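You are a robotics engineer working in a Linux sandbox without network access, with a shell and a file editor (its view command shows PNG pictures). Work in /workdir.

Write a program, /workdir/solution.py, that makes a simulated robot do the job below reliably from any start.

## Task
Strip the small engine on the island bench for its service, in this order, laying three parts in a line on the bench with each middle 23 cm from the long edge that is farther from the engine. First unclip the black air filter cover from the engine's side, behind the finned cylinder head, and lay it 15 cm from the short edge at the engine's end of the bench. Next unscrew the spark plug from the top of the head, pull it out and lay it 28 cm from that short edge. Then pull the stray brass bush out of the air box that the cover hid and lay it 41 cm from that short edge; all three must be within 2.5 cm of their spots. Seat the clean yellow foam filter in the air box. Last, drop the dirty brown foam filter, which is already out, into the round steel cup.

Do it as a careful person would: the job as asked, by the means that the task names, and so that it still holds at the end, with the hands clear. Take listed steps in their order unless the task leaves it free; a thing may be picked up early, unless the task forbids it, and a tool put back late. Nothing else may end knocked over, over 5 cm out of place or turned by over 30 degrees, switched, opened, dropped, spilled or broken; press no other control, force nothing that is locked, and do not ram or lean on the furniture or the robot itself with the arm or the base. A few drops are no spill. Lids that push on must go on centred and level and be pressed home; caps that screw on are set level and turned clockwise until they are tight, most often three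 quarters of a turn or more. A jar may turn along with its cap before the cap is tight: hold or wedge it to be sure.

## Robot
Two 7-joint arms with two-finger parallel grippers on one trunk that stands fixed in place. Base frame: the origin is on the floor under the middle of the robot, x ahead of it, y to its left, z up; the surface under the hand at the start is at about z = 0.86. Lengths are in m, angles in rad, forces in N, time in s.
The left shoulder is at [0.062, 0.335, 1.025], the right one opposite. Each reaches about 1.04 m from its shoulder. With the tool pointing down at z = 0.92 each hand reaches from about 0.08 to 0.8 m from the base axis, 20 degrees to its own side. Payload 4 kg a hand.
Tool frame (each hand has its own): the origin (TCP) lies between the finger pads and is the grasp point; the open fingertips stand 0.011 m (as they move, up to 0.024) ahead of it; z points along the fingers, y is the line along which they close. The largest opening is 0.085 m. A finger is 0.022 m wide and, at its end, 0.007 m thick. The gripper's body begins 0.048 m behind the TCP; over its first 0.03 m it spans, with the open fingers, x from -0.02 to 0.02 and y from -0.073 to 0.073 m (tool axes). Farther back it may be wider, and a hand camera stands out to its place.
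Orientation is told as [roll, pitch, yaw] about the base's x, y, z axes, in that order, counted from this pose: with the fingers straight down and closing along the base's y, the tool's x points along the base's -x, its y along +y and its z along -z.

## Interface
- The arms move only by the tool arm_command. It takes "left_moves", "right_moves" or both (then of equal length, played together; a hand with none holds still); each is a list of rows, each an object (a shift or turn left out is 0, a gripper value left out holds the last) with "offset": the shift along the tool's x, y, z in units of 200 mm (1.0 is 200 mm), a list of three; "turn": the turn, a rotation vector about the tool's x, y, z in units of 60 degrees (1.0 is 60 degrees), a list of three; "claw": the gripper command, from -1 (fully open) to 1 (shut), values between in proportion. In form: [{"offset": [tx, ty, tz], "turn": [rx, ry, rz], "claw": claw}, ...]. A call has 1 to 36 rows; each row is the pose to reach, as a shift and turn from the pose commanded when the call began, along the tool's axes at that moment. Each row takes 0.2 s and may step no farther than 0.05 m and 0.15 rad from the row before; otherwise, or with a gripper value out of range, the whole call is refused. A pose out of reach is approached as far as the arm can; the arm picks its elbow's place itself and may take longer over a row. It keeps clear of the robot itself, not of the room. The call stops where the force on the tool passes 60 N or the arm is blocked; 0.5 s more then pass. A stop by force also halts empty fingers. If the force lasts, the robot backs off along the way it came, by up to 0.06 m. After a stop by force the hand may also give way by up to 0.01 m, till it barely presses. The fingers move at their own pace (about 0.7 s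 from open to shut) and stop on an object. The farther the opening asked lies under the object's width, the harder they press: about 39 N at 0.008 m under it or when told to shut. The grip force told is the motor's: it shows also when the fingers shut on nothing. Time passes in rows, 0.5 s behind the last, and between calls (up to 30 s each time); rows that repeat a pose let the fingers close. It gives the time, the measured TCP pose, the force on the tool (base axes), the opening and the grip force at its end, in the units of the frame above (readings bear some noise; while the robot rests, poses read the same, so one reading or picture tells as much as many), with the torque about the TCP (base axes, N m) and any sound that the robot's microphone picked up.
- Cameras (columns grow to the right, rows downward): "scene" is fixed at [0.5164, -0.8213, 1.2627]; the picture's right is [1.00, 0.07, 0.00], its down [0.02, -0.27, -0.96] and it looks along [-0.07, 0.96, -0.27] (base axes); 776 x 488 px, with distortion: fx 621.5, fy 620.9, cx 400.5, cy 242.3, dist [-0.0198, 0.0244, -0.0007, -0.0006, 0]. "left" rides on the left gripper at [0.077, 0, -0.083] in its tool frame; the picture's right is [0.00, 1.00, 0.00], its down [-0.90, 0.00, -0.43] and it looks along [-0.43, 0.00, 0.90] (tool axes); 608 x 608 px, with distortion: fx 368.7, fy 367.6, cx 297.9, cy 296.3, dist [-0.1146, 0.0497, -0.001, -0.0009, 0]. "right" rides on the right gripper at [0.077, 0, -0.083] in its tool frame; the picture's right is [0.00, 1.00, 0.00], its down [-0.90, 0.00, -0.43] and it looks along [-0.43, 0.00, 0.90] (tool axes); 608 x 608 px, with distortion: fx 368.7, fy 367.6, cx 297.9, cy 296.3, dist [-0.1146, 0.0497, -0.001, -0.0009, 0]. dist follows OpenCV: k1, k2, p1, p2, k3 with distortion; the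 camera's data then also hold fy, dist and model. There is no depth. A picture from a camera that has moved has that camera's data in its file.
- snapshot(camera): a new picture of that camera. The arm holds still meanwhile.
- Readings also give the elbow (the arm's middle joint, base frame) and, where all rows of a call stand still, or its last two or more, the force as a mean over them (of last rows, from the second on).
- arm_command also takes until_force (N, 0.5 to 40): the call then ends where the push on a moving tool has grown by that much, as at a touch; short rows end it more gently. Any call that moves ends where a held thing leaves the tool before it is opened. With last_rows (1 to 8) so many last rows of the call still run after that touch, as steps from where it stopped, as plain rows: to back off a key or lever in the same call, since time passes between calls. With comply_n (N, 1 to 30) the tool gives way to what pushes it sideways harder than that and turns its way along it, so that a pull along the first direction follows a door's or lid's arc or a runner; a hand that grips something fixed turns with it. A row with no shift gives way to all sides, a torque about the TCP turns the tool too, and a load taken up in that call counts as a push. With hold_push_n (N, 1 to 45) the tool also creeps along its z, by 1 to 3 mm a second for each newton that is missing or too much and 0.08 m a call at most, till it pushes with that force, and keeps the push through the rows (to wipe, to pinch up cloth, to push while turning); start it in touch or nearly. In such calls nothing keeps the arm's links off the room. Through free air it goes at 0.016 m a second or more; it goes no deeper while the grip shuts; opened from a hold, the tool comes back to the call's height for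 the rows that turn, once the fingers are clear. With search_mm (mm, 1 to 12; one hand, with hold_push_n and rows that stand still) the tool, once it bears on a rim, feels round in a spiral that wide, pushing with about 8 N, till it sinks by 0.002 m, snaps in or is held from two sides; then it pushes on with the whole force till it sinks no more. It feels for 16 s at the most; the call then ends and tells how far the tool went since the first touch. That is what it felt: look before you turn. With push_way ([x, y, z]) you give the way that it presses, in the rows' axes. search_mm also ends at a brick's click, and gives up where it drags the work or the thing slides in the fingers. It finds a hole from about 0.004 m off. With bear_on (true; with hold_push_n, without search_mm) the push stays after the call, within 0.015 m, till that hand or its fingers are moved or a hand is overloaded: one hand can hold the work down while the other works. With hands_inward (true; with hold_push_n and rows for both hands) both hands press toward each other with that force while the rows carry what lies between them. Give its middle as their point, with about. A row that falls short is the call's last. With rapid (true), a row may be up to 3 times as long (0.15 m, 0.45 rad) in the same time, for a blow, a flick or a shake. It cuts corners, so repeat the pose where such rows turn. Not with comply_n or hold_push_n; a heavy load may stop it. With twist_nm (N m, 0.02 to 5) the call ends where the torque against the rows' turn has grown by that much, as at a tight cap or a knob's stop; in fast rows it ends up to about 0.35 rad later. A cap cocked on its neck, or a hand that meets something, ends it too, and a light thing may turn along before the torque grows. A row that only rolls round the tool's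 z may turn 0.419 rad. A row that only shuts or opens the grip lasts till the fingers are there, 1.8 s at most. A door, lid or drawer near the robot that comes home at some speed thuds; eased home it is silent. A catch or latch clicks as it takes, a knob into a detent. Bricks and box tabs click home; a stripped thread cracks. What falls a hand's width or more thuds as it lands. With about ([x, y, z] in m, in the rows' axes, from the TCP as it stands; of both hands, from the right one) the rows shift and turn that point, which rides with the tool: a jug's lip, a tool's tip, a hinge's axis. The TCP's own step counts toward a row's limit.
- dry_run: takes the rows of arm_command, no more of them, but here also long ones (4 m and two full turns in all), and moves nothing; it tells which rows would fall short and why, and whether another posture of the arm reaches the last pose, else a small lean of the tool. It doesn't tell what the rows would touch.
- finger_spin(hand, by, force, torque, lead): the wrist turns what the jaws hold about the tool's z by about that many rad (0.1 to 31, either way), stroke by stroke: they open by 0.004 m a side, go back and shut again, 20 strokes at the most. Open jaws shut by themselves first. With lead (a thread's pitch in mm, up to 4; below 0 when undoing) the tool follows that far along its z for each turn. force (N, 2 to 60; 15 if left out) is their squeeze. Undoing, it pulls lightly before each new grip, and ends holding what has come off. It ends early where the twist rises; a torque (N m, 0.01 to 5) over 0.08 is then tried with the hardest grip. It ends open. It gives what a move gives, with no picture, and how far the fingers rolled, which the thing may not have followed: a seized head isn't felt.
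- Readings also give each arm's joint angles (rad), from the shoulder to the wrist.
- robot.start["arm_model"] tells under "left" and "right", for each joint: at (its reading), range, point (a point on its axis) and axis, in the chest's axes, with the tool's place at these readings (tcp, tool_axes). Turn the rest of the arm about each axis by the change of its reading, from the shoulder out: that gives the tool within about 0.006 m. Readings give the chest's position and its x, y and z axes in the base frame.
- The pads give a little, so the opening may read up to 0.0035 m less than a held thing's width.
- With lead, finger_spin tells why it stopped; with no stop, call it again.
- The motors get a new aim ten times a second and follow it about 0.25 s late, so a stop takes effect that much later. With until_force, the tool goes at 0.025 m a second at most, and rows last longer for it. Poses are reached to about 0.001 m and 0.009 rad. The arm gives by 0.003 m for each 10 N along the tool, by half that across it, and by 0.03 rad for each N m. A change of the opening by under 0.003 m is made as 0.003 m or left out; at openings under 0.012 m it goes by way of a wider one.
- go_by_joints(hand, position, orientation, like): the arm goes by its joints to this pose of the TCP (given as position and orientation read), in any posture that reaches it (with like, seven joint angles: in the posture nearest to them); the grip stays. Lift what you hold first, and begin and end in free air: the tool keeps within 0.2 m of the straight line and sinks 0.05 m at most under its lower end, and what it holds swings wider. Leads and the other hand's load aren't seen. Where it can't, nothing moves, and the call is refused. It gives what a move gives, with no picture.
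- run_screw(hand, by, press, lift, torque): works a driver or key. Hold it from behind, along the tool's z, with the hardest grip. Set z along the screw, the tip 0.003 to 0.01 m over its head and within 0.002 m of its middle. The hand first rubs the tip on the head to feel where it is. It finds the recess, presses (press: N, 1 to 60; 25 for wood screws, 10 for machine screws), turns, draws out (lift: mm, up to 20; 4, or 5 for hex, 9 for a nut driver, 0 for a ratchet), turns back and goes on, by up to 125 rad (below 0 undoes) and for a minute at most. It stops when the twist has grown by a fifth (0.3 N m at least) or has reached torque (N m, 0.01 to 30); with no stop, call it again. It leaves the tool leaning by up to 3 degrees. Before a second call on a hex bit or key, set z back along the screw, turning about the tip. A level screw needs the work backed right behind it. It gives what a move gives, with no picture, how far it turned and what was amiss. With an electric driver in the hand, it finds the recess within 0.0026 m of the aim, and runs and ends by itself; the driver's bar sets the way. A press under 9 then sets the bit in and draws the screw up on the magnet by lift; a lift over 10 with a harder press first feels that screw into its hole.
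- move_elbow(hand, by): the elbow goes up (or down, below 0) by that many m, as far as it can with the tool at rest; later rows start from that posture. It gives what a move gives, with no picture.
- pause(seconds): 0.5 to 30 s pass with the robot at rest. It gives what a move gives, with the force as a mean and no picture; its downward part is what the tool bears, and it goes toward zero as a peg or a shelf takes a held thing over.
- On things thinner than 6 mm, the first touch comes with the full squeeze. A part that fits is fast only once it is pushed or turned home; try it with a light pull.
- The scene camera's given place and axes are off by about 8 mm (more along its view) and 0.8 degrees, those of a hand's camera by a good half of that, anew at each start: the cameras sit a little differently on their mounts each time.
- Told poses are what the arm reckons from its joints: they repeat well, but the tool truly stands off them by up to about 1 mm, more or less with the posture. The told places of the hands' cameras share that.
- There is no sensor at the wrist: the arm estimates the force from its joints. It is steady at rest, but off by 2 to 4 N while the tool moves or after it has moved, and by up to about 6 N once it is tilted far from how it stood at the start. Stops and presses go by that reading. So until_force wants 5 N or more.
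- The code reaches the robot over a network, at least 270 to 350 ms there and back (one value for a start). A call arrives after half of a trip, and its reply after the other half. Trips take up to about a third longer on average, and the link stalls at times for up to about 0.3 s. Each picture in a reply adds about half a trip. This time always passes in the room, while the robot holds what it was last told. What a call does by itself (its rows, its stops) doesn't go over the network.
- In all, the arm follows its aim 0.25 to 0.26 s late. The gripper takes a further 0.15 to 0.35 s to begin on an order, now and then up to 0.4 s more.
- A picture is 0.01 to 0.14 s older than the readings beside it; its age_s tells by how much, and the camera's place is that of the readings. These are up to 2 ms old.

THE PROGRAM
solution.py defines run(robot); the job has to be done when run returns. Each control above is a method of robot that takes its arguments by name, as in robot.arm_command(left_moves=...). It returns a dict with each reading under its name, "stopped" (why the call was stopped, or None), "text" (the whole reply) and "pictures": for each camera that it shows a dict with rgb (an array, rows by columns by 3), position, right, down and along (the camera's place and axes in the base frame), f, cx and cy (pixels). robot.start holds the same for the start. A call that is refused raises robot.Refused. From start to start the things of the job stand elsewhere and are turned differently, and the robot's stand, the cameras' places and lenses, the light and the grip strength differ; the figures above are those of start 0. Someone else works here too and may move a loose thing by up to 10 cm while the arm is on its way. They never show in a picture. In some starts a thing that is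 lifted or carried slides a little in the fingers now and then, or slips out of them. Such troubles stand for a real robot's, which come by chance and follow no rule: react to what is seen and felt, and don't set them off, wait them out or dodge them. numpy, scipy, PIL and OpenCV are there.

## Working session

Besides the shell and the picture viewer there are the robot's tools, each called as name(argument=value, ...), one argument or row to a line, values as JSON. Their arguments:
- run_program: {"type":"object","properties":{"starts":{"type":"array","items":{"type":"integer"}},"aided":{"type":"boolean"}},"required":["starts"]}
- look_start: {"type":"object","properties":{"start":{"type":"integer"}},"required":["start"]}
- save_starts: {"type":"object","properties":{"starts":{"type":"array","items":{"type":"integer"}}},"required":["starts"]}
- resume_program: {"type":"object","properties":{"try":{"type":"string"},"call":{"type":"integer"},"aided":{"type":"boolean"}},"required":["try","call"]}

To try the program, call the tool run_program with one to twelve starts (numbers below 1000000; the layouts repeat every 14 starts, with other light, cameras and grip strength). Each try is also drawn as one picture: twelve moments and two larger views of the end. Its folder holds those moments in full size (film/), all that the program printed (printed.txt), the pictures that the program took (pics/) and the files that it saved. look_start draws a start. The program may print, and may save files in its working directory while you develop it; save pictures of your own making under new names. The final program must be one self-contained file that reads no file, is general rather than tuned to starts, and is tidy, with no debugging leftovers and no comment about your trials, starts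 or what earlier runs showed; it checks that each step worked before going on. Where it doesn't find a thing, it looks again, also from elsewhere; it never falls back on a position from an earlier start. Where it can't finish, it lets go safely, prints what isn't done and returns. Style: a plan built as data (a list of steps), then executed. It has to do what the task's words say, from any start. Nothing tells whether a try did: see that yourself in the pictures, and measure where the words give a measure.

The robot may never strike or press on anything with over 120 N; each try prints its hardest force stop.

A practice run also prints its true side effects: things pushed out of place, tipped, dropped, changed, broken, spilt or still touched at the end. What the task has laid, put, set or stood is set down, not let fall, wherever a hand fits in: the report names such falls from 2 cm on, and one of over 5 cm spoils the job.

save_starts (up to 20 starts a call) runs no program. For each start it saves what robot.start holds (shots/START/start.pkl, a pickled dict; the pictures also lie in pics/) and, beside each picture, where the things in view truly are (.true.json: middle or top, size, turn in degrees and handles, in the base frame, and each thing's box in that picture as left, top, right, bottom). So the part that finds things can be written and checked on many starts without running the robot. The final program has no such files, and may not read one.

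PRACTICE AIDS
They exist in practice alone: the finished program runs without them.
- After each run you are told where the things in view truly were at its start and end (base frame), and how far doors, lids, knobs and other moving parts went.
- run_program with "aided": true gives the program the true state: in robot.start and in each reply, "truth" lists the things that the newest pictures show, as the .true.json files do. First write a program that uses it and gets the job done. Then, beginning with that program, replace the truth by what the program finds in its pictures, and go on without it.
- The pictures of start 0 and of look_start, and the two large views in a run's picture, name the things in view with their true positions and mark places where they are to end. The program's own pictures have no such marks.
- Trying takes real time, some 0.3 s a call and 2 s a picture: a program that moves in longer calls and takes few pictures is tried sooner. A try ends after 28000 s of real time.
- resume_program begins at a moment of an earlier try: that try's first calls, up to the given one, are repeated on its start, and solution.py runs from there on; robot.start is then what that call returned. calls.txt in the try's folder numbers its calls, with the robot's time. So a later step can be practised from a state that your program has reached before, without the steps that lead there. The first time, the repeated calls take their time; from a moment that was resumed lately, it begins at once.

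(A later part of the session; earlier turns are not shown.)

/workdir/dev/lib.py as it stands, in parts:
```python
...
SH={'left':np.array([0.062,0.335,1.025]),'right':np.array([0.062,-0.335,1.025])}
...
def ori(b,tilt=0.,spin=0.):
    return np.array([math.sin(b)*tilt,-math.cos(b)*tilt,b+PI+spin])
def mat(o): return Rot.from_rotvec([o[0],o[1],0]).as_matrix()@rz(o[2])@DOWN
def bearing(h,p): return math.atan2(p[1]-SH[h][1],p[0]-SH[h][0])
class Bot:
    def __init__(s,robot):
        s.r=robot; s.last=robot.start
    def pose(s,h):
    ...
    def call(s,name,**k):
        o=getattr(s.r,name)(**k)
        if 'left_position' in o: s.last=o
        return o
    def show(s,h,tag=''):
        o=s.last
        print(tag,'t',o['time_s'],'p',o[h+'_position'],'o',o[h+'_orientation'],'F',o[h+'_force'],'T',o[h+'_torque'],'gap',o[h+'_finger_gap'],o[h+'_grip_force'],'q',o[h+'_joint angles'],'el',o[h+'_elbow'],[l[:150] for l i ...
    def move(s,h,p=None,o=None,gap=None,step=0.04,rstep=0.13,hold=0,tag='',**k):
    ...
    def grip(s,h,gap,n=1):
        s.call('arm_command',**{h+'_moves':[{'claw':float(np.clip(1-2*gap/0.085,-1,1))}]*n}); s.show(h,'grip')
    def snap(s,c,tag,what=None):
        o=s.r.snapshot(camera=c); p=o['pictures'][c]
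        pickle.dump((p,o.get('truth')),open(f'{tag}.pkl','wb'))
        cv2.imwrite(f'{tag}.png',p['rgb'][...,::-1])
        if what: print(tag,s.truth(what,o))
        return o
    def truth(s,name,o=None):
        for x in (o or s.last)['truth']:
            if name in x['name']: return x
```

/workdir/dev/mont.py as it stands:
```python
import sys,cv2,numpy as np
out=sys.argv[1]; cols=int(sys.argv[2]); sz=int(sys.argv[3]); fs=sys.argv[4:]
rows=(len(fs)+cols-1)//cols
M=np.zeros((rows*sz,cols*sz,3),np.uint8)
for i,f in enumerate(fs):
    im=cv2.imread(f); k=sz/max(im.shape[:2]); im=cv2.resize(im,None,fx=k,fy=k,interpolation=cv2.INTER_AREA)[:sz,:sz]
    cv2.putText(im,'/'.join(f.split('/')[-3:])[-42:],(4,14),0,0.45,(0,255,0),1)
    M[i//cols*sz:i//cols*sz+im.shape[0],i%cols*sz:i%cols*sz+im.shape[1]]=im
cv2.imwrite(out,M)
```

```bash
cd /workdir; cut -c1-330 runs/004_start0/printed.txt ; python3 dev/mont.py z.png 5 400 runs/004_start0/[abc]?.png
```

```text
 t 140.2 p [0.4702, 0.2703, 1.1258] o [-0.003, -0.003, -1.339] F [-1.9, 0.9, 1.0] T [-0.32, -0.26, -0.04] gap 0.0208 38.8 q [0.92, 0.374, 1.192, 1.349, -0.351, 1.648, -1.583] el [0.164, 0.2091, 1.4151] []
 t 143.8 p [0.4698, 0.2698, 1.1403] o [-0.002, 0.002, 3.142] F [-0.7, 3.0, 0.4] T [-0.54, -0.12, -0.25] gap 0.0208 38.7 q [0.688, 0.274, 0.768, 1.3, -0.187, 1.641, 0.049] el [0.156, 0.2608, 1.4291] []
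 t 147.0 p [0.5271, -0.0846, 1.1004] o [0.0, 0.001, 2.423] F [-1.1, 1.1, -0.3] T [-0.31, -0.05, -0.07] gap 0.0208 38.9 q [0.759, 0.951, 0.452, 0.154, -0.414, 2.051, 0.033] el [0.314, 0.097, 1.2671] ['left hand out of reach, approached as far as the arm can: row 10 (row 10: joint 6 at its end (1 is at the shoulder); short by 0.01
 t 151.2 p [0.5297, -0.1003, 0.9608] o [0.0, 1.131, 2.393] F [-2.5, 2.2, 0.2] T [-0.29, -0.14, 0.08] gap 0.0208 38.5 q [0.379, 0.635, -0.489, 2.133, -0.222, -0.735, 0.41] el [0.2921, 0.244, 1.365] []
a0 {'name': 'sooty spark plug', 'centre': [0.535, -0.105, 0.957], 'size': [0.024, 0.021, 0.065], 'yaw': 60.0, 'tilt': 65, 'foot_top_z': [0.93, 0.984]}
 t 153.8 p [0.5297, -0.1, 0.8942] o [0.0, 1.129, 2.391] F [-3.0, 1.9, 0.7] T [-0.17, 0.03, -0.03] gap 0.0208 38.9 q [0.405, 0.819, -0.457, 2.154, -0.15, -0.927, 0.398] el [0.3429, 0.2152, 1.315] []
 t 155.7 p [0.5307, -0.1001, 0.8828] o [-0.005, 1.134, 2.386] F [-4.6, 1.2, 1.7] T [-0.26, -0.12, 0.14] gap 0.0208 38.7 q [0.408, 0.855, -0.447, 2.154, -0.131, -0.965, 0.394] el [0.3521, 0.2101, 1.3031] ["stopped in row 4 (left hand): the force on the tool changed by as much as was asked; the commanded pose now lies on the row's
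a2 {'name': 'sooty spark plug', 'centre': [0.536, -0.105, 0.879], 'size': [0.024, 0.021, 0.065], 'yaw': 60.0, 'tilt': 65, 'foot_top_z': [0.852, 0.906]}
grip t 158.6 p [0.5307, -0.1001, 0.8829] o [-0.005, 1.134, 2.388] F [-4.7, 1.8, 0.6] T [-0.21, -0.09, 0.17] gap 0.0262 0.1 q [0.41, 0.853, -0.447, 2.154, -0.134, -0.963, 0.394] el [0.351, 0.2098, 1.304] []
a4 {'name': 'sooty spark plug', 'centre': [0.529, -0.101, 0.872], 'size': [0.024, 0.021, 0.065], 'yaw': 49.0, 'tilt': 90, 'foot_top_z': [0.858, 0.885]}
grip t 160.6 p [0.5306, -0.1001, 0.8828] o [-0.005, 1.134, 2.388] F [-4.6, 1.9, 0.6] T [-0.21, -0.1, 0.17] gap 0.0403 0.1 q [0.41, 0.853, -0.447, 2.154, -0.134, -0.963, 0.394] el [0.351, 0.2098, 1.304] []
a5 {'name': 'sooty spark plug', 'centre': [0.527, -0.103, 0.87], 'size': [0.024, 0.021, 0.065], 'yaw': 48.0, 'tilt': 90, 'foot_top_z': [0.86, 0.881]}
 t 162.4 p [0.5302, -0.0996, 0.9595] o [-0.005, 1.131, 2.387] F [-2.3, 1.5, 0.8] T [-0.27, -0.11, 0.06] gap 0.0403 0.2 q [0.391, 0.635, -0.469, 2.135, -0.209, -0.738, 0.393] el [0.2911, 0.2409, 1.365] []
 t 165.9 p [0.5301, -0.1, 1.1001] o [0.002, 0.201, 2.391] F [-0.8, 2.0, -1.0] T [-0.41, -0.09, -0.08] gap 0.0403 0.0 q [0.819, 0.681, 0.227, 0.73, -0.162, 1.543, 0.082] el [0.2458, 0.139, 1.351] []
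a6 {'name': 'sooty spark plug', 'centre': [0.527, -0.103, 0.87], 'size': [0.024, 0.021, 0.065], 'yaw': 48.0, 'tilt': 90, 'foot_top_z': [0.86, 0.881]}
 t 169.5 p [0.5787, 0.306, 1.1204] o [0.005, 0.201, -3.135] F [-1.9, 1.9, -0.3] T [-0.43, -0.35, -0.13] gap 0.0371 0.1 q [0.346, 0.358, 0.466, 1.227, -0.18, 1.391, 0.087] el [0.2032, 0.2849, 1.4179] []
 t 170.9 p [0.5802, 0.3054, 1.0296] o [-0.002, 0.199, -3.138] F [-1.6, 1.3, 0.1] T [-0.26, -0.3, -0.02] gap 0.0371 0.1 q [0.347, 0.393, 0.438, 1.468, -0.188, 1.121, 0.106] el [0.216, 0.28, 1.4119] []
b0 {'name': 'bronze bush', 'centre': [0.58, 0.305, 0.995], 'size': [0.026, 0.025, 0.012], 'yaw': -180.0, 'tilt': 0, 'foot_top_z': [0.989, 1.001]}
 t 173.3 p [0.5797, 0.3044, 1.0134] o [-0.002, 0.199, -3.138] F [-3.0, 1.6, 1.6] T [-0.37, -0.36, -0.09] gap 0.0371 0.7 q [0.346, 0.403, 0.431, 1.504, -0.194, 1.073, 0.11] el [0.2201, 0.2788, 1.411] ["stopped in row 5 (left hand): the force on the tool changed by as much as was asked; the commanded pose now lies on the row's lin
 t 174.4 p [0.5799, 0.3042, 1.0168] o [-0.002, 0.201, -3.138] F [-2.5, 1.0, -0.3] T [-0.29, -0.38, -0.12] gap 0.0371 0.0 q [0.347, 0.4, 0.431, 1.499, -0.192, 1.08, 0.108] el [0.2181, 0.2791, 1.4111] []
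grip t 175.9 p [0.5799, 0.3042, 1.0166] o [-0.002, 0.201, -3.138] F [-2.5, 0.8, -0.3] T [-0.26, -0.38, -0.11] gap 0.0256 38.5 q [0.347, 0.4, 0.431, 1.499, -0.192, 1.08, 0.108] el [0.2188, 0.2791, 1.411] []
b1 {'name': 'bronze bush', 'centre': [0.58, 0.304, 0.995], 'size': [0.026, 0.025, 0.012], 'yaw': -180.0, 'tilt': 0, 'foot_top_z': [0.989, 1.001]}
 t 178.4 p [0.5801, 0.3039, 1.0336] o [-0.002, 0.201, -3.138] F [-2.5, 2.2, -0.3] T [-0.47, -0.39, -0.12] gap 0.0256 39.0 q [0.347, 0.387, 0.433, 1.461, -0.183, 1.129, 0.099] el [0.214, 0.2809, 1.413] []
 t 179.9 p [0.5797, 0.3059, 1.1203] o [-0.002, 0.199, -3.138] F [-1.9, 1.3, -0.4] T [-0.34, -0.38, -0.02] gap 0.0256 38.6 q [0.328, 0.36, 0.436, 1.22, -0.162, 1.395, 0.077] el [0.2051, 0.2868, 1.418] []
b2 {'name': 'bronze bush', 'centre': [0.58, 0.305, 1.099], 'size': [0.026, 0.025, 0.012], 'yaw': -180.0, 'tilt': 0, 'foot_top_z': [1.093, 1.105]}
 t 182.7 p [0.5799, 0.0495, 1.0996] o [0.0, 0.201, 2.51] F [-1.7, 1.2, -0.7] T [-0.25, -0.26, -0.07] gap 0.0256 38.9 q [0.593, 0.539, 0.236, 0.984, -0.168, 1.435, 0.237] el [0.243, 0.213, 1.3846] []
 t 185.1 p [0.6601, -0.0998, 0.9199] o [0.002, 0.201, 2.51] F [0.0, 1.1, 0.0] T [-0.27, 0.0, -0.15] gap 0.0256 38.7 q [0.672, 1.037, 0.208, 0.588, -0.195, 1.326, 0.077] el [0.348, 0.1088, 1.2379] []
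 t 187.7 p [0.6602, -0.1002, 0.8874] o [0.002, 0.201, 2.511] F [-0.4, 0.9, 2.6] T [-0.16, 0.06, -0.17] gap 0.0256 39.1 q [0.675, 1.051, 0.201, 0.661, -0.194, 1.241, 0.084] el [0.3491, 0.1061, 1.2331] ["stopped in row 9 (left hand): the force on the tool changed by as much as was asked; the commanded pose now lies on the row's li
b3 {'name': 'bronze bush', 'centre': [0.66, -0.101, 0.866], 'size': [0.026, 0.025, 0.012], 'yaw': 144.0, 'tilt': 0, 'foot_top_z': [0.86, 0.872]}
grip t 189.8 p [0.6604, -0.1001, 0.8874] o [0.002, 0.201, 2.511] F [-0.3, 1.1, 2.2] T [-0.18, 0.06, -0.17] gap 0.0355 0.1 q [0.675, 1.051, 0.201, 0.661, -0.194, 1.241, 0.084] el [0.3491, 0.1061, 1.2331] []
 t 191.0 p [0.6599, -0.0994, 0.9404] o [0.002, 0.201, 2.511] F [-2.2, -0.6, -0.5] T [-0.02, -0.26, 0.06] gap 0.0355 0.1 q [0.665, 1.031, 0.201, 0.532, -0.188, 1.386, 0.068] el [0.3479, 0.111, 1.2401] []
b4 {'name': 'bronze bush', 'centre': [0.66, -0.1, 0.866], 'size': [0.026, 0.025, 0.012], 'yaw': 144.0, 'tilt': 0, 'foot_top_z': [0.86, 0.872]}
 t 194.4 p [0.3696, 0.0491, 0.9998] o [0.0, 0.001, -3.138] F [-0.8, 0.7, 2.6] T [-0.24, -0.14, -0.13] gap 0.0851 0.1 q [1.002, 0.307, 0.358, 1.658, -0.112, 1.194, -0.623] el [0.135, 0.2239, 1.425] []
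c0 {'name': 'new foam air filter', 'centre': [0.37, 0.05, 0.872], 'corners': [[0.339, 0.02, 0.873], [0.401, 0.02, 0.873], [0.401, 0.08, 0.873], [0.339, 0.08, 0.873]], 'top_z': 0.884}
 t 198.4 p [0.3701, 0.0498, 0.9502] o [0.0, -0.003, 1.569] F [-2.7, 1.6, 0.7] T [-0.38, -0.4, -0.03] gap 0.0851 0.0 q [0.763, 0.358, 0.04, 1.742, -0.014, 1.044, 0.855] el [0.1709, 0.232, 1.4189] []
 t 199.7 p [0.3695, 0.0501, 0.8874] o [0.002, -0.005, 1.573] F [-0.2, 1.2, 2.1] T [-0.24, 0.05, -0.04] gap 0.0851 0.1 q [0.754, 0.447, 0.028, 1.843, -0.014, 0.857, 0.85] el [0.1969, 0.2091, 1.404] []
c1 {'name': 'new foam air filter', 'centre': [0.37, 0.05, 0.872], 'corners': [[0.339, 0.02, 0.873], [0.401, 0.02, 0.873], [0.401, 0.08, 0.873], [0.339, 0.08, 0.873]], 'top_z': 0.884}
grip t 201.9 p [0.3695, 0.0499, 0.8882] o [0.0, -0.004, 1.573] F [-0.1, 1.3, 2.3] T [-0.25, 0.05, -0.05] gap 0.0643 1.0 q [0.754, 0.445, 0.028, 1.843, -0.014, 0.855, 0.85] el [0.196, 0.2101, 1.4036] []
c2 {'name': 'new foam air filter', 'centre': [0.37, 0.05, 0.872], 'corners': [[0.338, 0.021, 0.873], [0.401, 0.021, 0.873], [0.401, 0.079, 0.873], [0.338, 0.08, 0.873]], 'top_z': 0.884}
grip t 204.0 p [0.3695, 0.0499, 0.8886] o [0.0, -0.004, 1.573] F [-0.2, 1.3, 3.3] T [-0.25, 0.07, -0.07] gap 0.0602 2.3 q [0.754, 0.445, 0.028, 1.843, -0.014, 0.857, 0.85] el [0.196, 0.21, 1.4049] []
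c2 {'name': 'new foam air filter', 'centre': [0.37, 0.05, 0.872], 'corners': [[0.338, 0.021, 0.873], [0.401, 0.021, 0.873], [0.401, 0.079, 0.873], [0.338, 0.079, 0.873]], 'top_z': 0.884}
grip t 205.9 p [0.37, 0.0492, 0.8889] o [0.002, -0.004, 1.573] F [-0.4, 1.6, 3.6] T [-0.21, 0.06, -0.1] gap 0.057 2.8 q [0.756, 0.445, 0.028, 1.84, -0.014, 0.859, 0.85] el [0.1959, 0.2099, 1.404] []
c2 {'name': 'new foam air filter', 'centre': [0.37, 0.05, 0.872], 'corners': [[0.339, 0.02, 0.873], [0.401, 0.021, 0.873], [0.401, 0.079, 0.874], [0.338, 0.079, 0.874]], 'top_z': 0.884}
grip t 208.0 p [0.37, 0.0492, 0.8887] o [0.0, -0.004, 1.573] F [-0.4, 1.4, 4.5] T [-0.19, 0.06, -0.1] gap 0.0528 3.6 q [0.756, 0.445, 0.028, 1.841, -0.014, 0.859, 0.85] el [0.1959, 0.2099, 1.404] []
c2 {'name': 'new foam air filter', 'centre': [0.37, 0.05, 0.872], 'corners': [[0.339, 0.021, 0.873], [0.401, 0.021, 0.873], [0.401, 0.078, 0.874], [0.338, 0.078, 0.874]], 'top_z': 0.884}
grip t 209.8 p [0.37, 0.0491, 0.889] o [0.0, -0.004, 1.573] F [-0.4, 1.6, 5.1] T [-0.22, 0.06, -0.1] gap 0.0486 4.9 q [0.756, 0.445, 0.028, 1.841, -0.014, 0.859, 0.848] el [0.1959, 0.2099, 1.404] []
c2 {'name': 'new foam air filter', 'centre': [0.37, 0.05, 0.872], 'corners': [[0.339, 0.021, 0.873], [0.401, 0.022, 0.873], [0.401, 0.078, 0.862], [0.339, 0.078, 0.862]], 'top_z': 0.884}
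 t 212.4 p [0.3698, 0.0504, 1.1185] o [0.0, -0.002, 1.573] F [-1.5, 0.4, -0.9] T [-0.16, -0.27, -0.13] gap 0.0483 2.4 q [0.733, 0.248, 0.002, 1.337, 0.0, 1.557, 0.84] el [0.14, 0.2651, 1.433] []
c3 {'name': 'new foam air filter', 'centre': [0.37, 0.051, 1.095], 'corners': [[0.338, 0.023, 1.088], [0.402, 0.024, 1.088], [0.402, 0.078, 1.088], [0.338, 0.078, 1.088]], 'top_z': 1.109}
 t 215.7 p [0.5816, 0.3055, 1.1202] o [0.002, -0.002, 1.571] F [-0.4, 1.8, 0.3] T [-0.42, -0.14, -0.08] gap 0.0483 2.6 q [0.136, 0.524, 0.19, 0.922, -0.094, 1.707, 1.587] el [0.27, 0.307, 1.3891] []
c4 {'name': 'new foam air filter', 'centre': [0.582, 0.305, 1.097], 'corners': [[0.549, 0.278, 1.09], [0.614, 0.278, 1.089], [0.614, 0.332, 1.089], [0.549, 0.333, 1.09]], 'top_z': 1.11}
 t 217.5 p [0.5796, 0.3044, 1.0593] o [0.002, -0.003, 1.571] F [-1.4, 0.7, 0.5] T [-0.24, -0.2, -0.09] gap 0.0483 2.6 q [0.166, 0.515, 0.215, 1.133, -0.101, 1.506, 1.599] el [0.2669, 0.3009, 1.3899] []
c5 {'name': 'new foam air filter', 'centre': [0.58, 0.305, 1.036], 'corners': [[0.548, 0.277, 1.029], [0.612, 0.277, 1.029], [0.612, 0.332, 1.029], [0.547, 0.332, 1.029]], 'top_z': 1.05}
 t 221.0 p [0.5799, 0.3044, 1.0233] o [0.002, -0.003, 1.571] F [0.4, 1.0, 2.4] T [-0.29, 0.09, -0.08] gap 0.0483 3.2 q [0.164, 0.527, 0.202, 1.227, -0.099, 1.4, 1.599] el [0.2712, 0.3011, 1.388] ["stopped in row 10 (left hand): the force on the tool changed by as much as was asked; the commanded pose now lies on the row's line, 
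c6 {'name': 'new foam air filter', 'centre': [0.58, 0.304, 1.002], 'corners': [[0.548, 0.277, 0.994], [0.612, 0.277, 0.993], [0.612, 0.332, 0.994], [0.548, 0.332, 0.994]], 'top_z': 1.015}
grip t 223.0 p [0.581, 0.3047, 1.0234] o [0.005, -0.003, 1.573] F [4.1, 0.7, 1.0] T [-0.29, 0.29, -0.08] gap 0.055 0.1 q [0.162, 0.532, 0.202, 1.218, -0.099, 1.405, 1.599] el [0.2731, 0.301, 1.3868] []
grip t 224.5 p [0.5819, 0.3043, 1.0229] o [0.009, -0.004, 1.573] F [7.1, 0.7, 0.5] T [-0.25, 0.28, -0.1] gap 0.0582 0.1 q [0.161, 0.538, 0.202, 1.211, -0.101, 1.412, 1.6] el [0.275, 0.301, 1.385] []
c7 {'name': 'new foam air filter', 'centre': [0.579, 0.304, 1.004], 'corners': [[0.548, 0.277, 0.994], [0.611, 0.278, 1.0], [0.612, 0.331, 1.0], [0.547, 0.331, 0.994]], 'top_z': 1.019}
 t 227.5 p [0.5773, 0.3062, 1.0607] o [0.0, -0.002, 1.573] F [-0.9, 0.9, 0.1] T [-0.14, -0.17, -0.2] gap 0.0605 1.2 q [0.155, 0.508, 0.199, 1.14, -0.094, 1.504, 1.595] el [0.2639, 0.3038, 1.3919] []
c8 {'name': 'new foam air filter', 'centre': [0.578, 0.306, 1.042], 'corners': [[0.546, 0.277, 1.044], [0.609, 0.276, 1.044], [0.609, 0.335, 1.044], [0.546, 0.335, 1.044]], 'top_z': 1.055}
```

View /workdir/z.png

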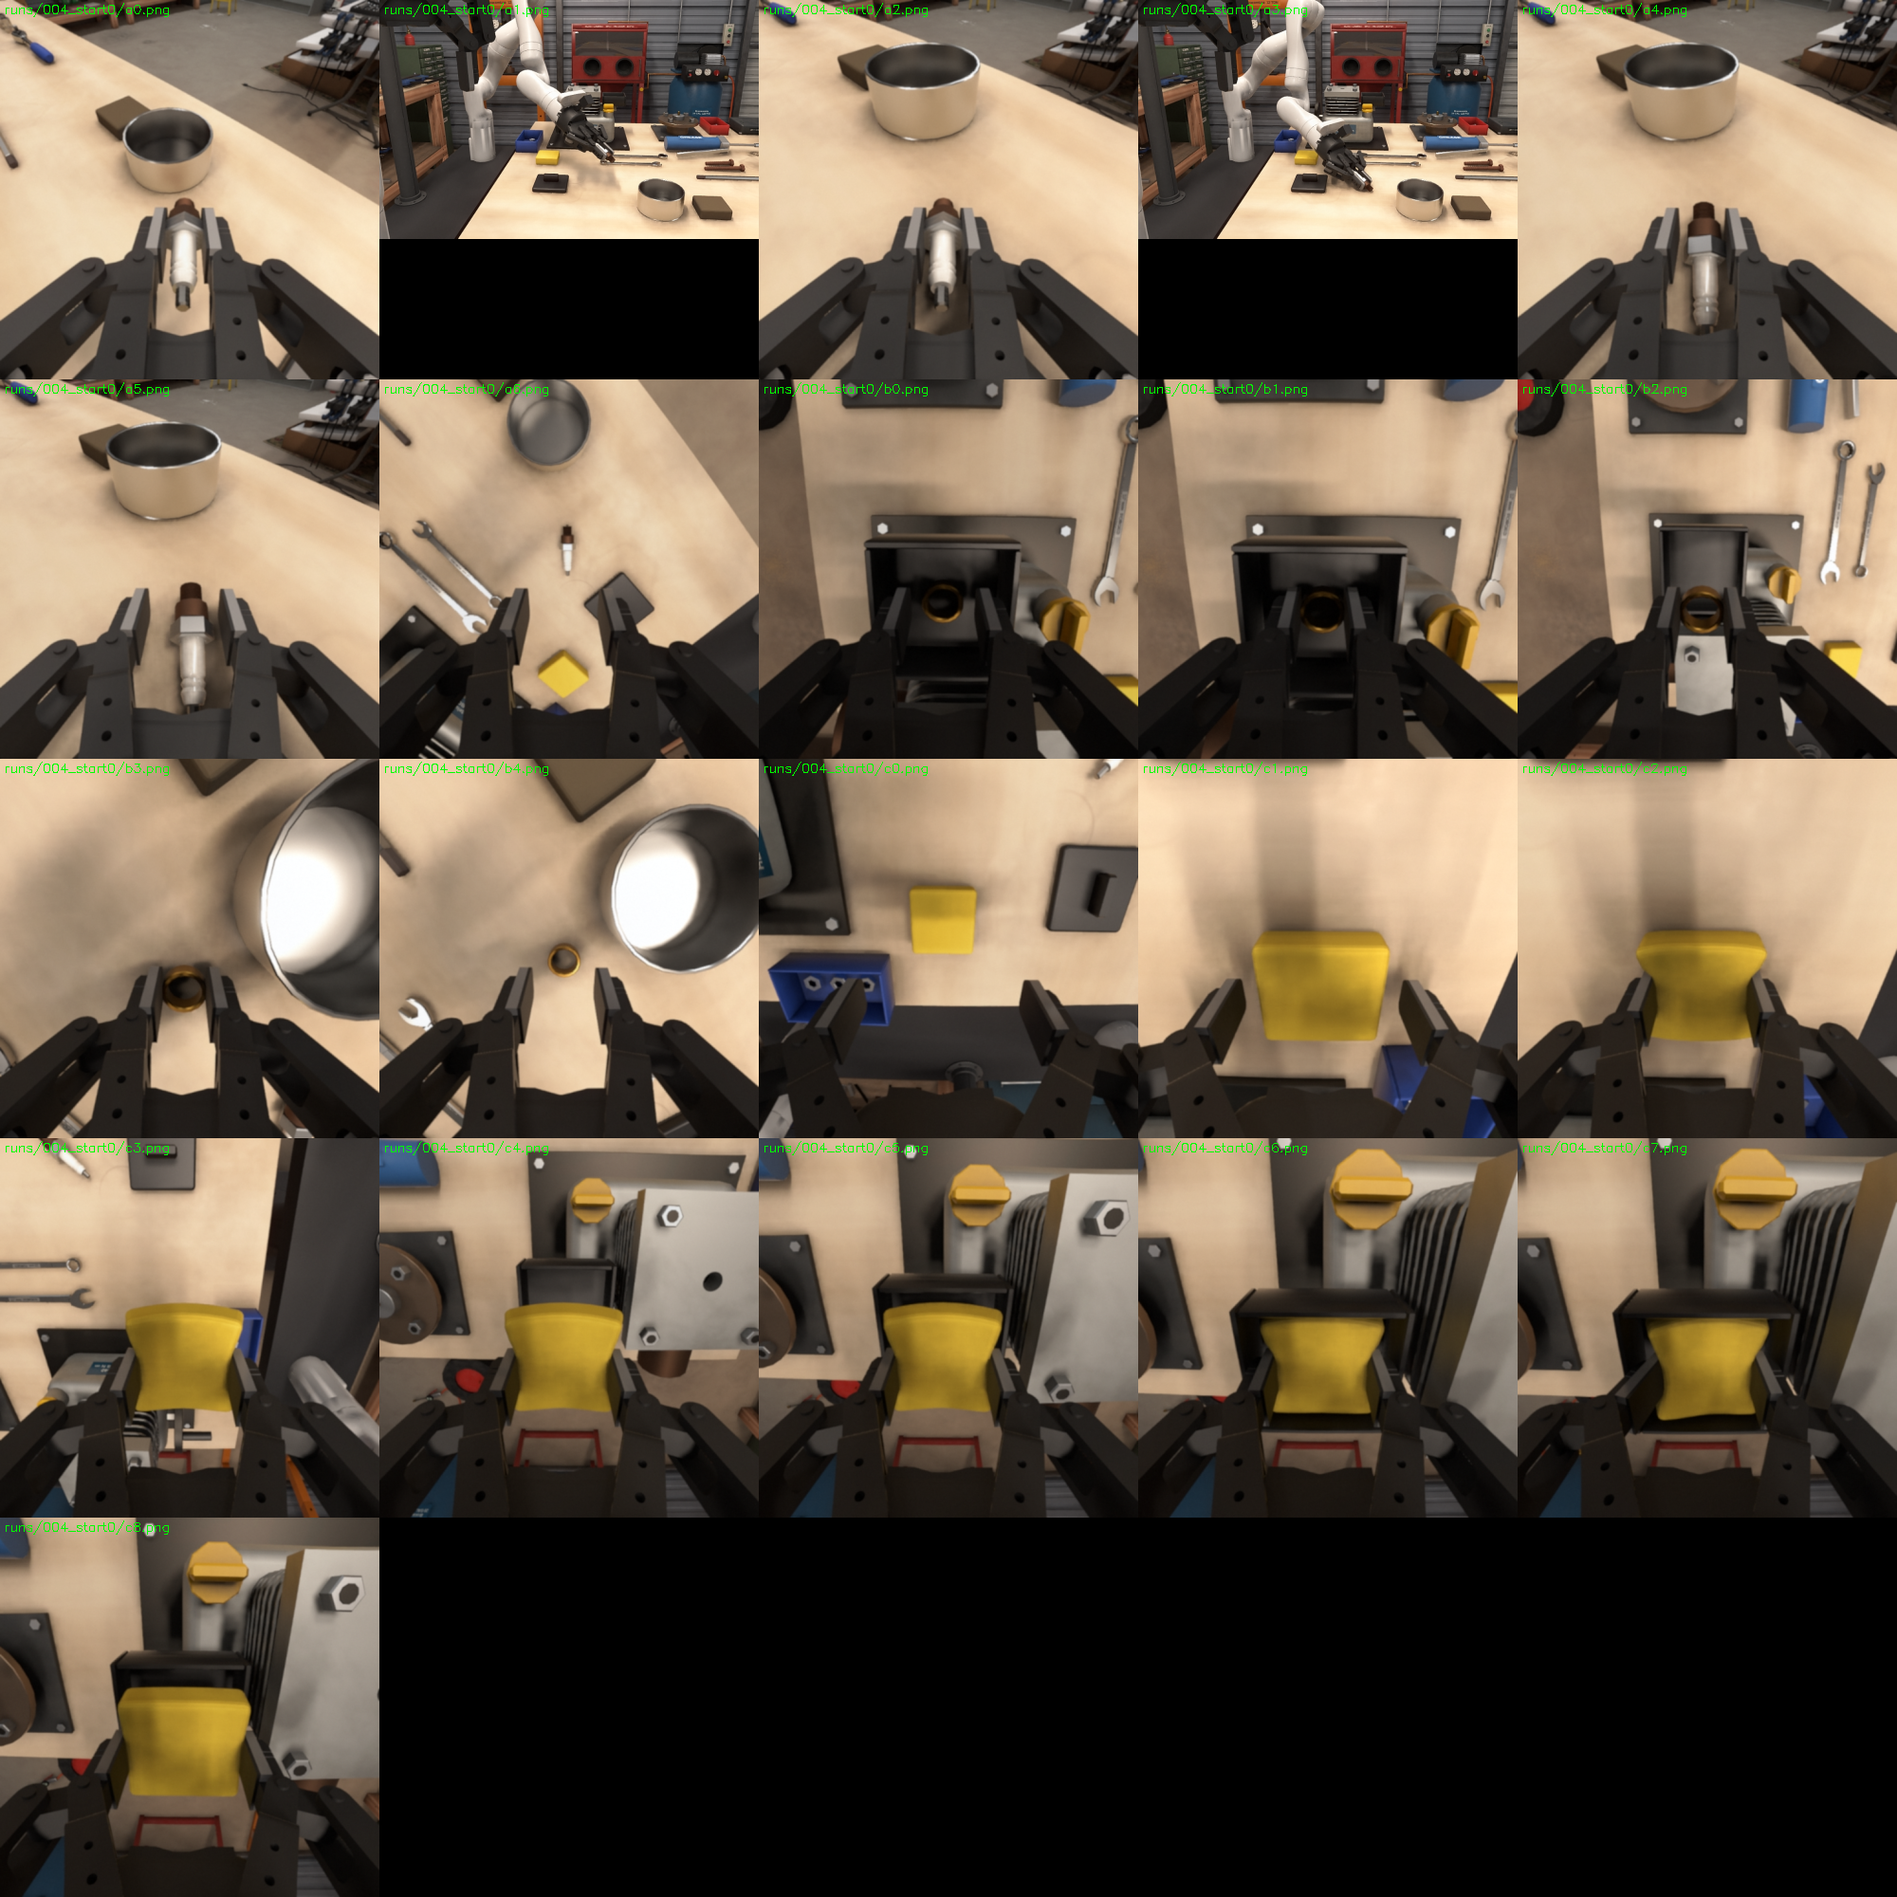

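```bash
cd /workdir; cat > dev/geo.py <<'E'
import numpy as np, cv2, pickle
def load(f):
    p=pickle.load(open(f,'rb'))
    return p[0] if isinstance(p,tuple) else p
def proj(p,X):
    X=np.atleast_2d(X)-p['position']; z=X@p['along']; x=X@p['right']/z; y=X@p['down']/z
    k1,k2,p1,p2,k3=p['dist']; r=x*x+y*y; g=1+k1*r+k2*r*r+k3*r**3
    return np.stack([p['cx']+p['f']*(x*g+2*p1*x*y+p2*(r+2*x*x)),p['cy']+p['fy']*(y*g+p1*(r+2*y*y)+2*p2*x*y)],-1)
def ortho(p,c,z,half,res):
    a=np.arange(-half,half,res); Y,X=np.meshgrid(c[1]-a,c[0]-a)
    uv=proj(p,np.stack([X.ravel(),Y.ravel(),np.full(X.size,z)],1)).reshape(*X.shape,2).astype(np.float32)
    return cv2.remap(p['rgb'],uv[...,0],uv[...,1],cv2.INTER_CUBIC)
E
python3 - <<'E'
import sys; sys.path.insert(0,'dev')
from geo import *
T=[]
for f,c,z in [('runs/002_start0/a7.pkl',(0.58,0.305),1.025),('runs/004_start0/b2.pkl',(0.58,0.305),1.025),('runs/003_start0/b1.pkl',(0.58,0.305),1.025),
              ('runs/002_start0/a1.pkl',(0.58,0.305),1.033),('runs/002_start0/a9.pkl',(0.47,0.27),1.046),('runs/003_start0/a1.pkl',(0.47,0.27),1.046)]:
    im=ortho(load(f),c,z,0.075,0.00025); im=(255*(im/255.)**0.6).astype(np.uint8)
    for k in range(20,600,40):
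        im[k,::8]=(0,255,0); im[::8,k]=(0,255,0)
    im[300,:]=im[:,300]=(255,0,0)
    T.append(im[:600,:600])
cv2.imwrite('z.png',np.vstack([np.hstack(T[:3]),np.hstack(T[3:])])[...,::-1])
E
```

```text
(no output)
```

View /workdir/z.png

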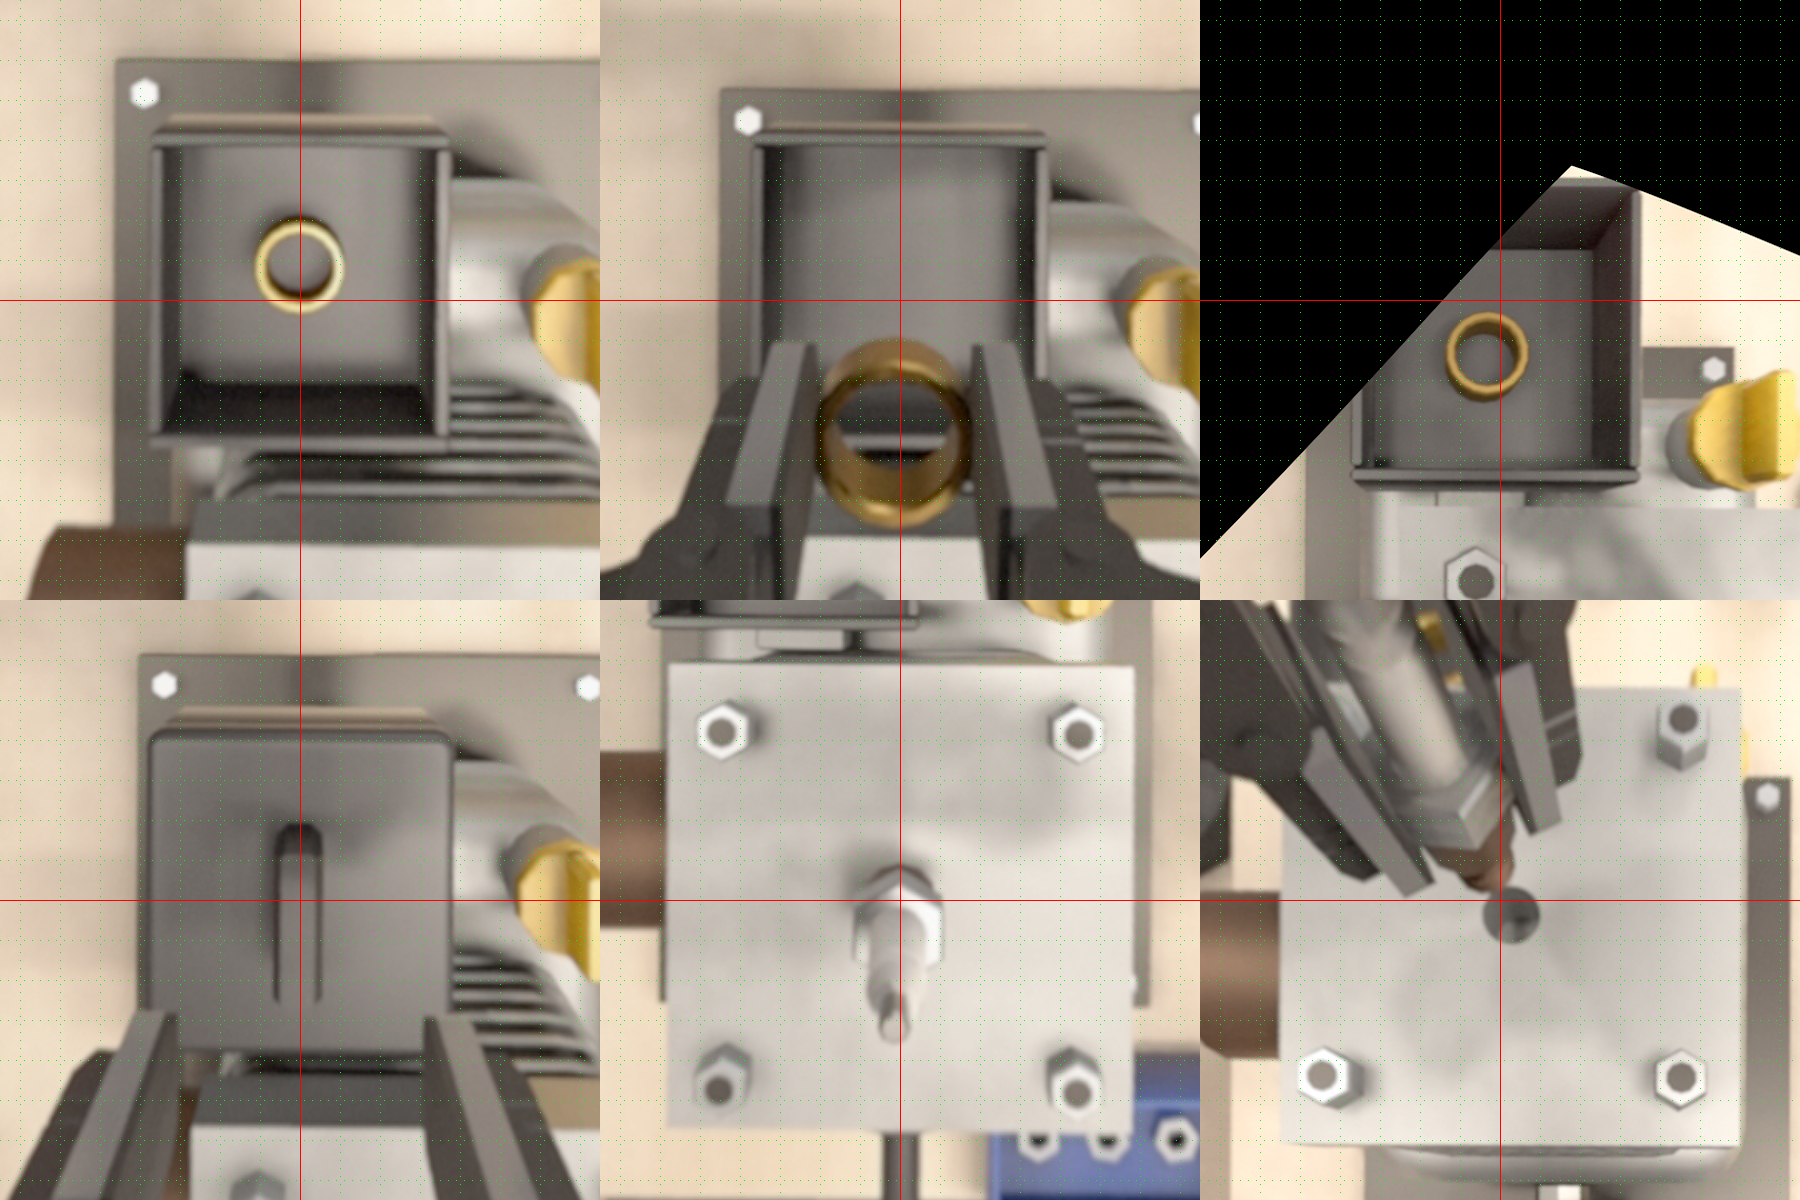

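```bash
cd /workdir; python3 - <<'E'
s=open('dev/lib.py').read()
s=s.replace("pickle.dump((p,o.get('truth')),open(f'{tag}.pkl','wb'))\n        cv2.imwrite(f'{tag}.png',p['rgb'][...,::-1])",
"s.n=getattr(s,'n',0)+1; tag=f'{s.n:02d}_{tag}'; p=dict(p,cam=c)\n        if c!='scene': q,w=s.pose(c); p['tcp']=q; p['R']=mat(w); p['gap']=s.last[c+'_finger_gap']\n        pickle.dump((p,o.get('truth')),open(f'{tag}.pkl','wb'))\n        for x in o.get('truth',[]): s.T[x['name']]=x")
s=s.replace("s.r=robot; s.last=robot.start","s.r=robot; s.last=robot.start; s.T={x['name']:x for x in robot.start.get('truth',[])}")
s=s.replace("if what: print(tag,s.truth(what,o))","if what: print(tag,{k:v for k,v in (s.truth(what,o) or {}).items() if k not in('box','size')})")
open('dev/lib.py','w').write(s)
E
cat > dev/e4.py <<'E'
def lean(h,p,least=0.):
    r=math.hypot(p[0]-SH[h][0],p[1]-SH[h][1])
    for t in np.arange(least,0.9,0.02):
        if math.hypot(r-0.31*math.sin(t),p[2]+0.31*math.cos(t)-1.025)<0.70: break
    return t
def run(robot):
    b=Bot(robot); L='left'; Rr='right'; Z=np.array([0,0,1.])
    def C(n): c=np.array(b.T[n]['centre']); c[2]=0; return c
    def fyaw(n): c=np.array(b.T[n]['corners']); d=c[1]-c[0]; return math.atan2(d[1],d[0])
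    b.snap(Rr,'r0')
    p=[0.36,-0.2,1.22]; b.move(Rr,p,ori(bearing(Rr,p),0.1,PI/2)); b.snap(Rr,'r1')
    p=[0.42,-0.2,1.22]; b.move(Rr,p,ori(0,0.2,0)); b.snap(Rr,'r2')
    p=[0.30,-0.46,1.2]; b.move(Rr,p,ori(bearing(Rr,p),0.0,0))
    p=[0.43,0.32,1.26]; b.move(L,p,ori(0,0.25)); b.snap(L,'l0')
    pl=C('sooty spark plug'); box=pl+[0.11,0.035,0]
    b.move(L,pl+Z*1.16,ori(0,0,PI/2)); b.snap(L,'l1')
    b.move(L,pl+Z*1.16,ori(0,0,-PI/2)); b.snap(L,'l2')
    b.move(L,pl+[0.03,0,1.16],ori(0,0,0)); b.snap(L,'l3')
    p=pl+[-0.07,-0.33,1.16]; b.move(L,p,ori(bearing(L,p),0.2)); b.snap(L,'l4')
    b.move(L,box+Z*1.16,ori(0),gap=0.04); b.snap(L,'l5','cover')
    b.move(L,box+Z*1.08); b.move(L,box+Z*1.059,step=0.01)
    b.grip(L,0); b.snap(L,'cover_grip','cover')
    b.move(L,box+Z*1.08,step=0.005); b.move(L,box+Z*1.12); b.snap(L,'cover_up','cover')
    g=pl+[-0.07,-0.37,0]
    b.move(L,box+[0,-0.2,1.12],ori(0)); b.move(L,g+Z*0.93,ori(0)); b.snap(L,'cover_over','cover')
    b.move(L,g+Z*0.905); b.move(L,g+Z*0.885,until_force=5,step=0.005)
    b.grip(L,0.04); b.move(L,g+Z*1.0); b.snap(L,'cover_laid','cover')
    b.move(L,g+[0,0.15,1.14]); b.move(L,pl+Z*1.14,ori(0,0,0)); b.snap(L,'plug_over','spark')
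    if pl[0]<0.45:
        b.move(L,pl+Z*1.14,ori(0,0,-PI/3))
        b.move(L,pl+Z*1.09); b.move(L,pl+Z*1.075,step=0.01)
        for i in range(10):
            b.grip(L,0)
            b.move(L,None,ori(0,0,PI/3),rstep=0.2,tag='turn')
            p,_=b.pose(L); f0=b.last['left_force'][2]
            b.call('arm_command',left_moves=[{'offset':[0,0,-0.003/0.2]}]); b.show(L,'pull')
            b.snap(L,'plug_turn','spark')
            if b.last['left_position'][2]-p[2]>0.002 and b.last['left_force'][2]-f0>-4: break
            b.call('arm_command',left_moves=[{'offset':[0,0,0.003/0.2]}])
            b.grip(L,0.034); b.move(L,pl+Z*1.075,ori(0,0,-PI/3),rstep=0.14)
    else:
        b.move(L,pl+Z*1.09); b.move(L,pl+Z*1.075,step=0.01)
        for i in range(6):
            b.call('finger_spin',hand=L,by=-16,lead=-1.0,force=40,torque=1.5); b.show(L,'spin'); b.snap(L,'plug_turn','spark')
            if b.last['left_grip_force']>5: break
    p,_=b.pose(L); b.move(L,p+Z*0.02,step=0.005); b.move(L,pl+Z*1.12); b.snap(L,'plug_up','spark')
    g=pl+[0.06,-0.37,0]; be=bearing(L,g)
    b.move(L,pl+Z*1.12,ori(0)); b.move(L,pl+[0.03,-0.2,1.12],ori(be,0.3))
    b.move(L,g+Z*0.95,ori(be,1.13)); b.snap(L,'plug_over','spark')
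    b.move(L,g+Z*0.895); b.move(L,g+Z*0.875,until_force=5,step=0.005)
    b.grip(L,0.026); b.grip(L,0.04); b.move(L,g+Z*0.96)
    b.move(L,g+Z*1.02,ori(be,0.3)); b.snap(L,'plug_laid','spark')
    b.move(L,g+[0,0.15,1.13]); b.move(L,box+Z*1.13,ori(0,0.25),gap=0.038); b.snap(L,'box','bush')
    c=C('bronze bush')
    b.move(L,c+Z*1.03); b.move(L,c+Z*1.0165,step=0.005)
    b.grip(L,0); b.move(L,c+Z*1.07,step=0.02); b.snap(L,'bush_up','bush')
    g=pl+[0.19,-0.37,0]; be=bearing(L,g)
    b.move(L,box+[0.04,-0.2,1.07],ori(be,0.25)); b.move(L,g+Z*0.95); b.snap(L,'bush_over','bush')
    b.move(L,g+Z*0.90); b.move(L,g+Z*0.875,until_force=5,step=0.005)
    b.grip(L,0.036); b.move(L,g+Z*0.96);  b.move(L,g+[-0.03,0.03,1.0],ori(be,0.35)); b.snap(L,'bush_laid','bush')
    f=C('new foam air filter')
    b.move(L,f+[0.05,-0.03,1.08],ori(0),gap=0.085); b.snap(L,'foam0','new foam'); f=C('new foam air filter')
    b.move(L,f+Z*0.94,ori(fyaw('new foam air filter'))); b.snap(L,'foam1','new foam'); f=C('new foam air filter')
    b.move(L,f+Z*0.92,ori(fyaw('new foam air filter')))
    b.move(L,f+Z*0.891,step=0.01); b.grip(L,0.046); b.snap(L,'foam_grip','new foam')
    b.move(L,f+Z*0.95); b.snap(L,'foam_up','new foam')
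    b.move(L,box+[0,-0.2,1.11],ori(0)); b.move(L,box+Z*1.11); b.snap(L,'foam_over','new foam')
    b.move(L,box+Z*1.075); b.snap(L,'foam_over','new foam')
    b.move(L,box+Z*1.043,step=0.005,until_force=5); b.snap(L,'foam_in','new foam')
    b.grip(L,0.058); b.snap(L,'foam_in','new foam'); b.grip(L,0.072); b.snap(L,'foam_rel','new foam')
    b.move(L,box+Z*1.08); b.grip(L,0.03); b.move(L,box+Z*1.04); b.move(L,box+Z*1.025,step=0.005,until_force=5); b.snap(L,'foam_press','new foam')
    b.move(L,box+Z*1.13); b.snap(L,'foam_done','new foam')
    b.move(L,[0.35,0.45,1.22])
    f=C('dirty foam air filter'); p=f+[-0.1,0,1.08]; be=bearing(Rr,f)
    b.move(Rr,p,ori(be,lean(Rr,p,0.45))); b.snap(Rr,'dirty0','dirty'); print(b.T['steel parts cup']); f=C('dirty foam air filter')
    y=fyaw('dirty foam air filter'); y=(y-be+PI/4)%(PI/2)-PI/4+be; t=lean(Rr,f+Z*0.95,0.1)
    b.move(Rr,f+Z*0.95,ori(y,t)); b.snap(Rr,'dirty1','dirty'); f=C('dirty foam air filter')
    b.move(Rr,f+Z*0.92); b.move(Rr,f+Z*0.888,step=0.01); b.grip(Rr,0.046); b.move(Rr,f+Z*0.97); b.snap(Rr,'dirty_up','dirty')
    c=C('steel parts cup'); be=bearing(Rr,c); t=min(t,0.3)
    b.move(Rr,c+[-0.05*math.cos(be),-0.05*math.sin(be),1.0],ori(be,t)); b.snap(Rr,'cup0','cup'); c=C('steel parts cup')
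    b.move(Rr,c+Z*0.96); b.snap(Rr,'cup1','cup'); c=C('steel parts cup')
    b.move(Rr,c+Z*0.91,step=0.01,until_force=5); b.grip(Rr,0.07); b.snap(Rr,'cup2','dirty')
    b.move(Rr,c+Z*1.0); b.snap(Rr,'cup3','dirty'); b.move(Rr,c+Z*1.1); b.snap('scene','end')
E
cat dev/lib.py dev/e4.py > solution.py
```

```text
(no output)
```

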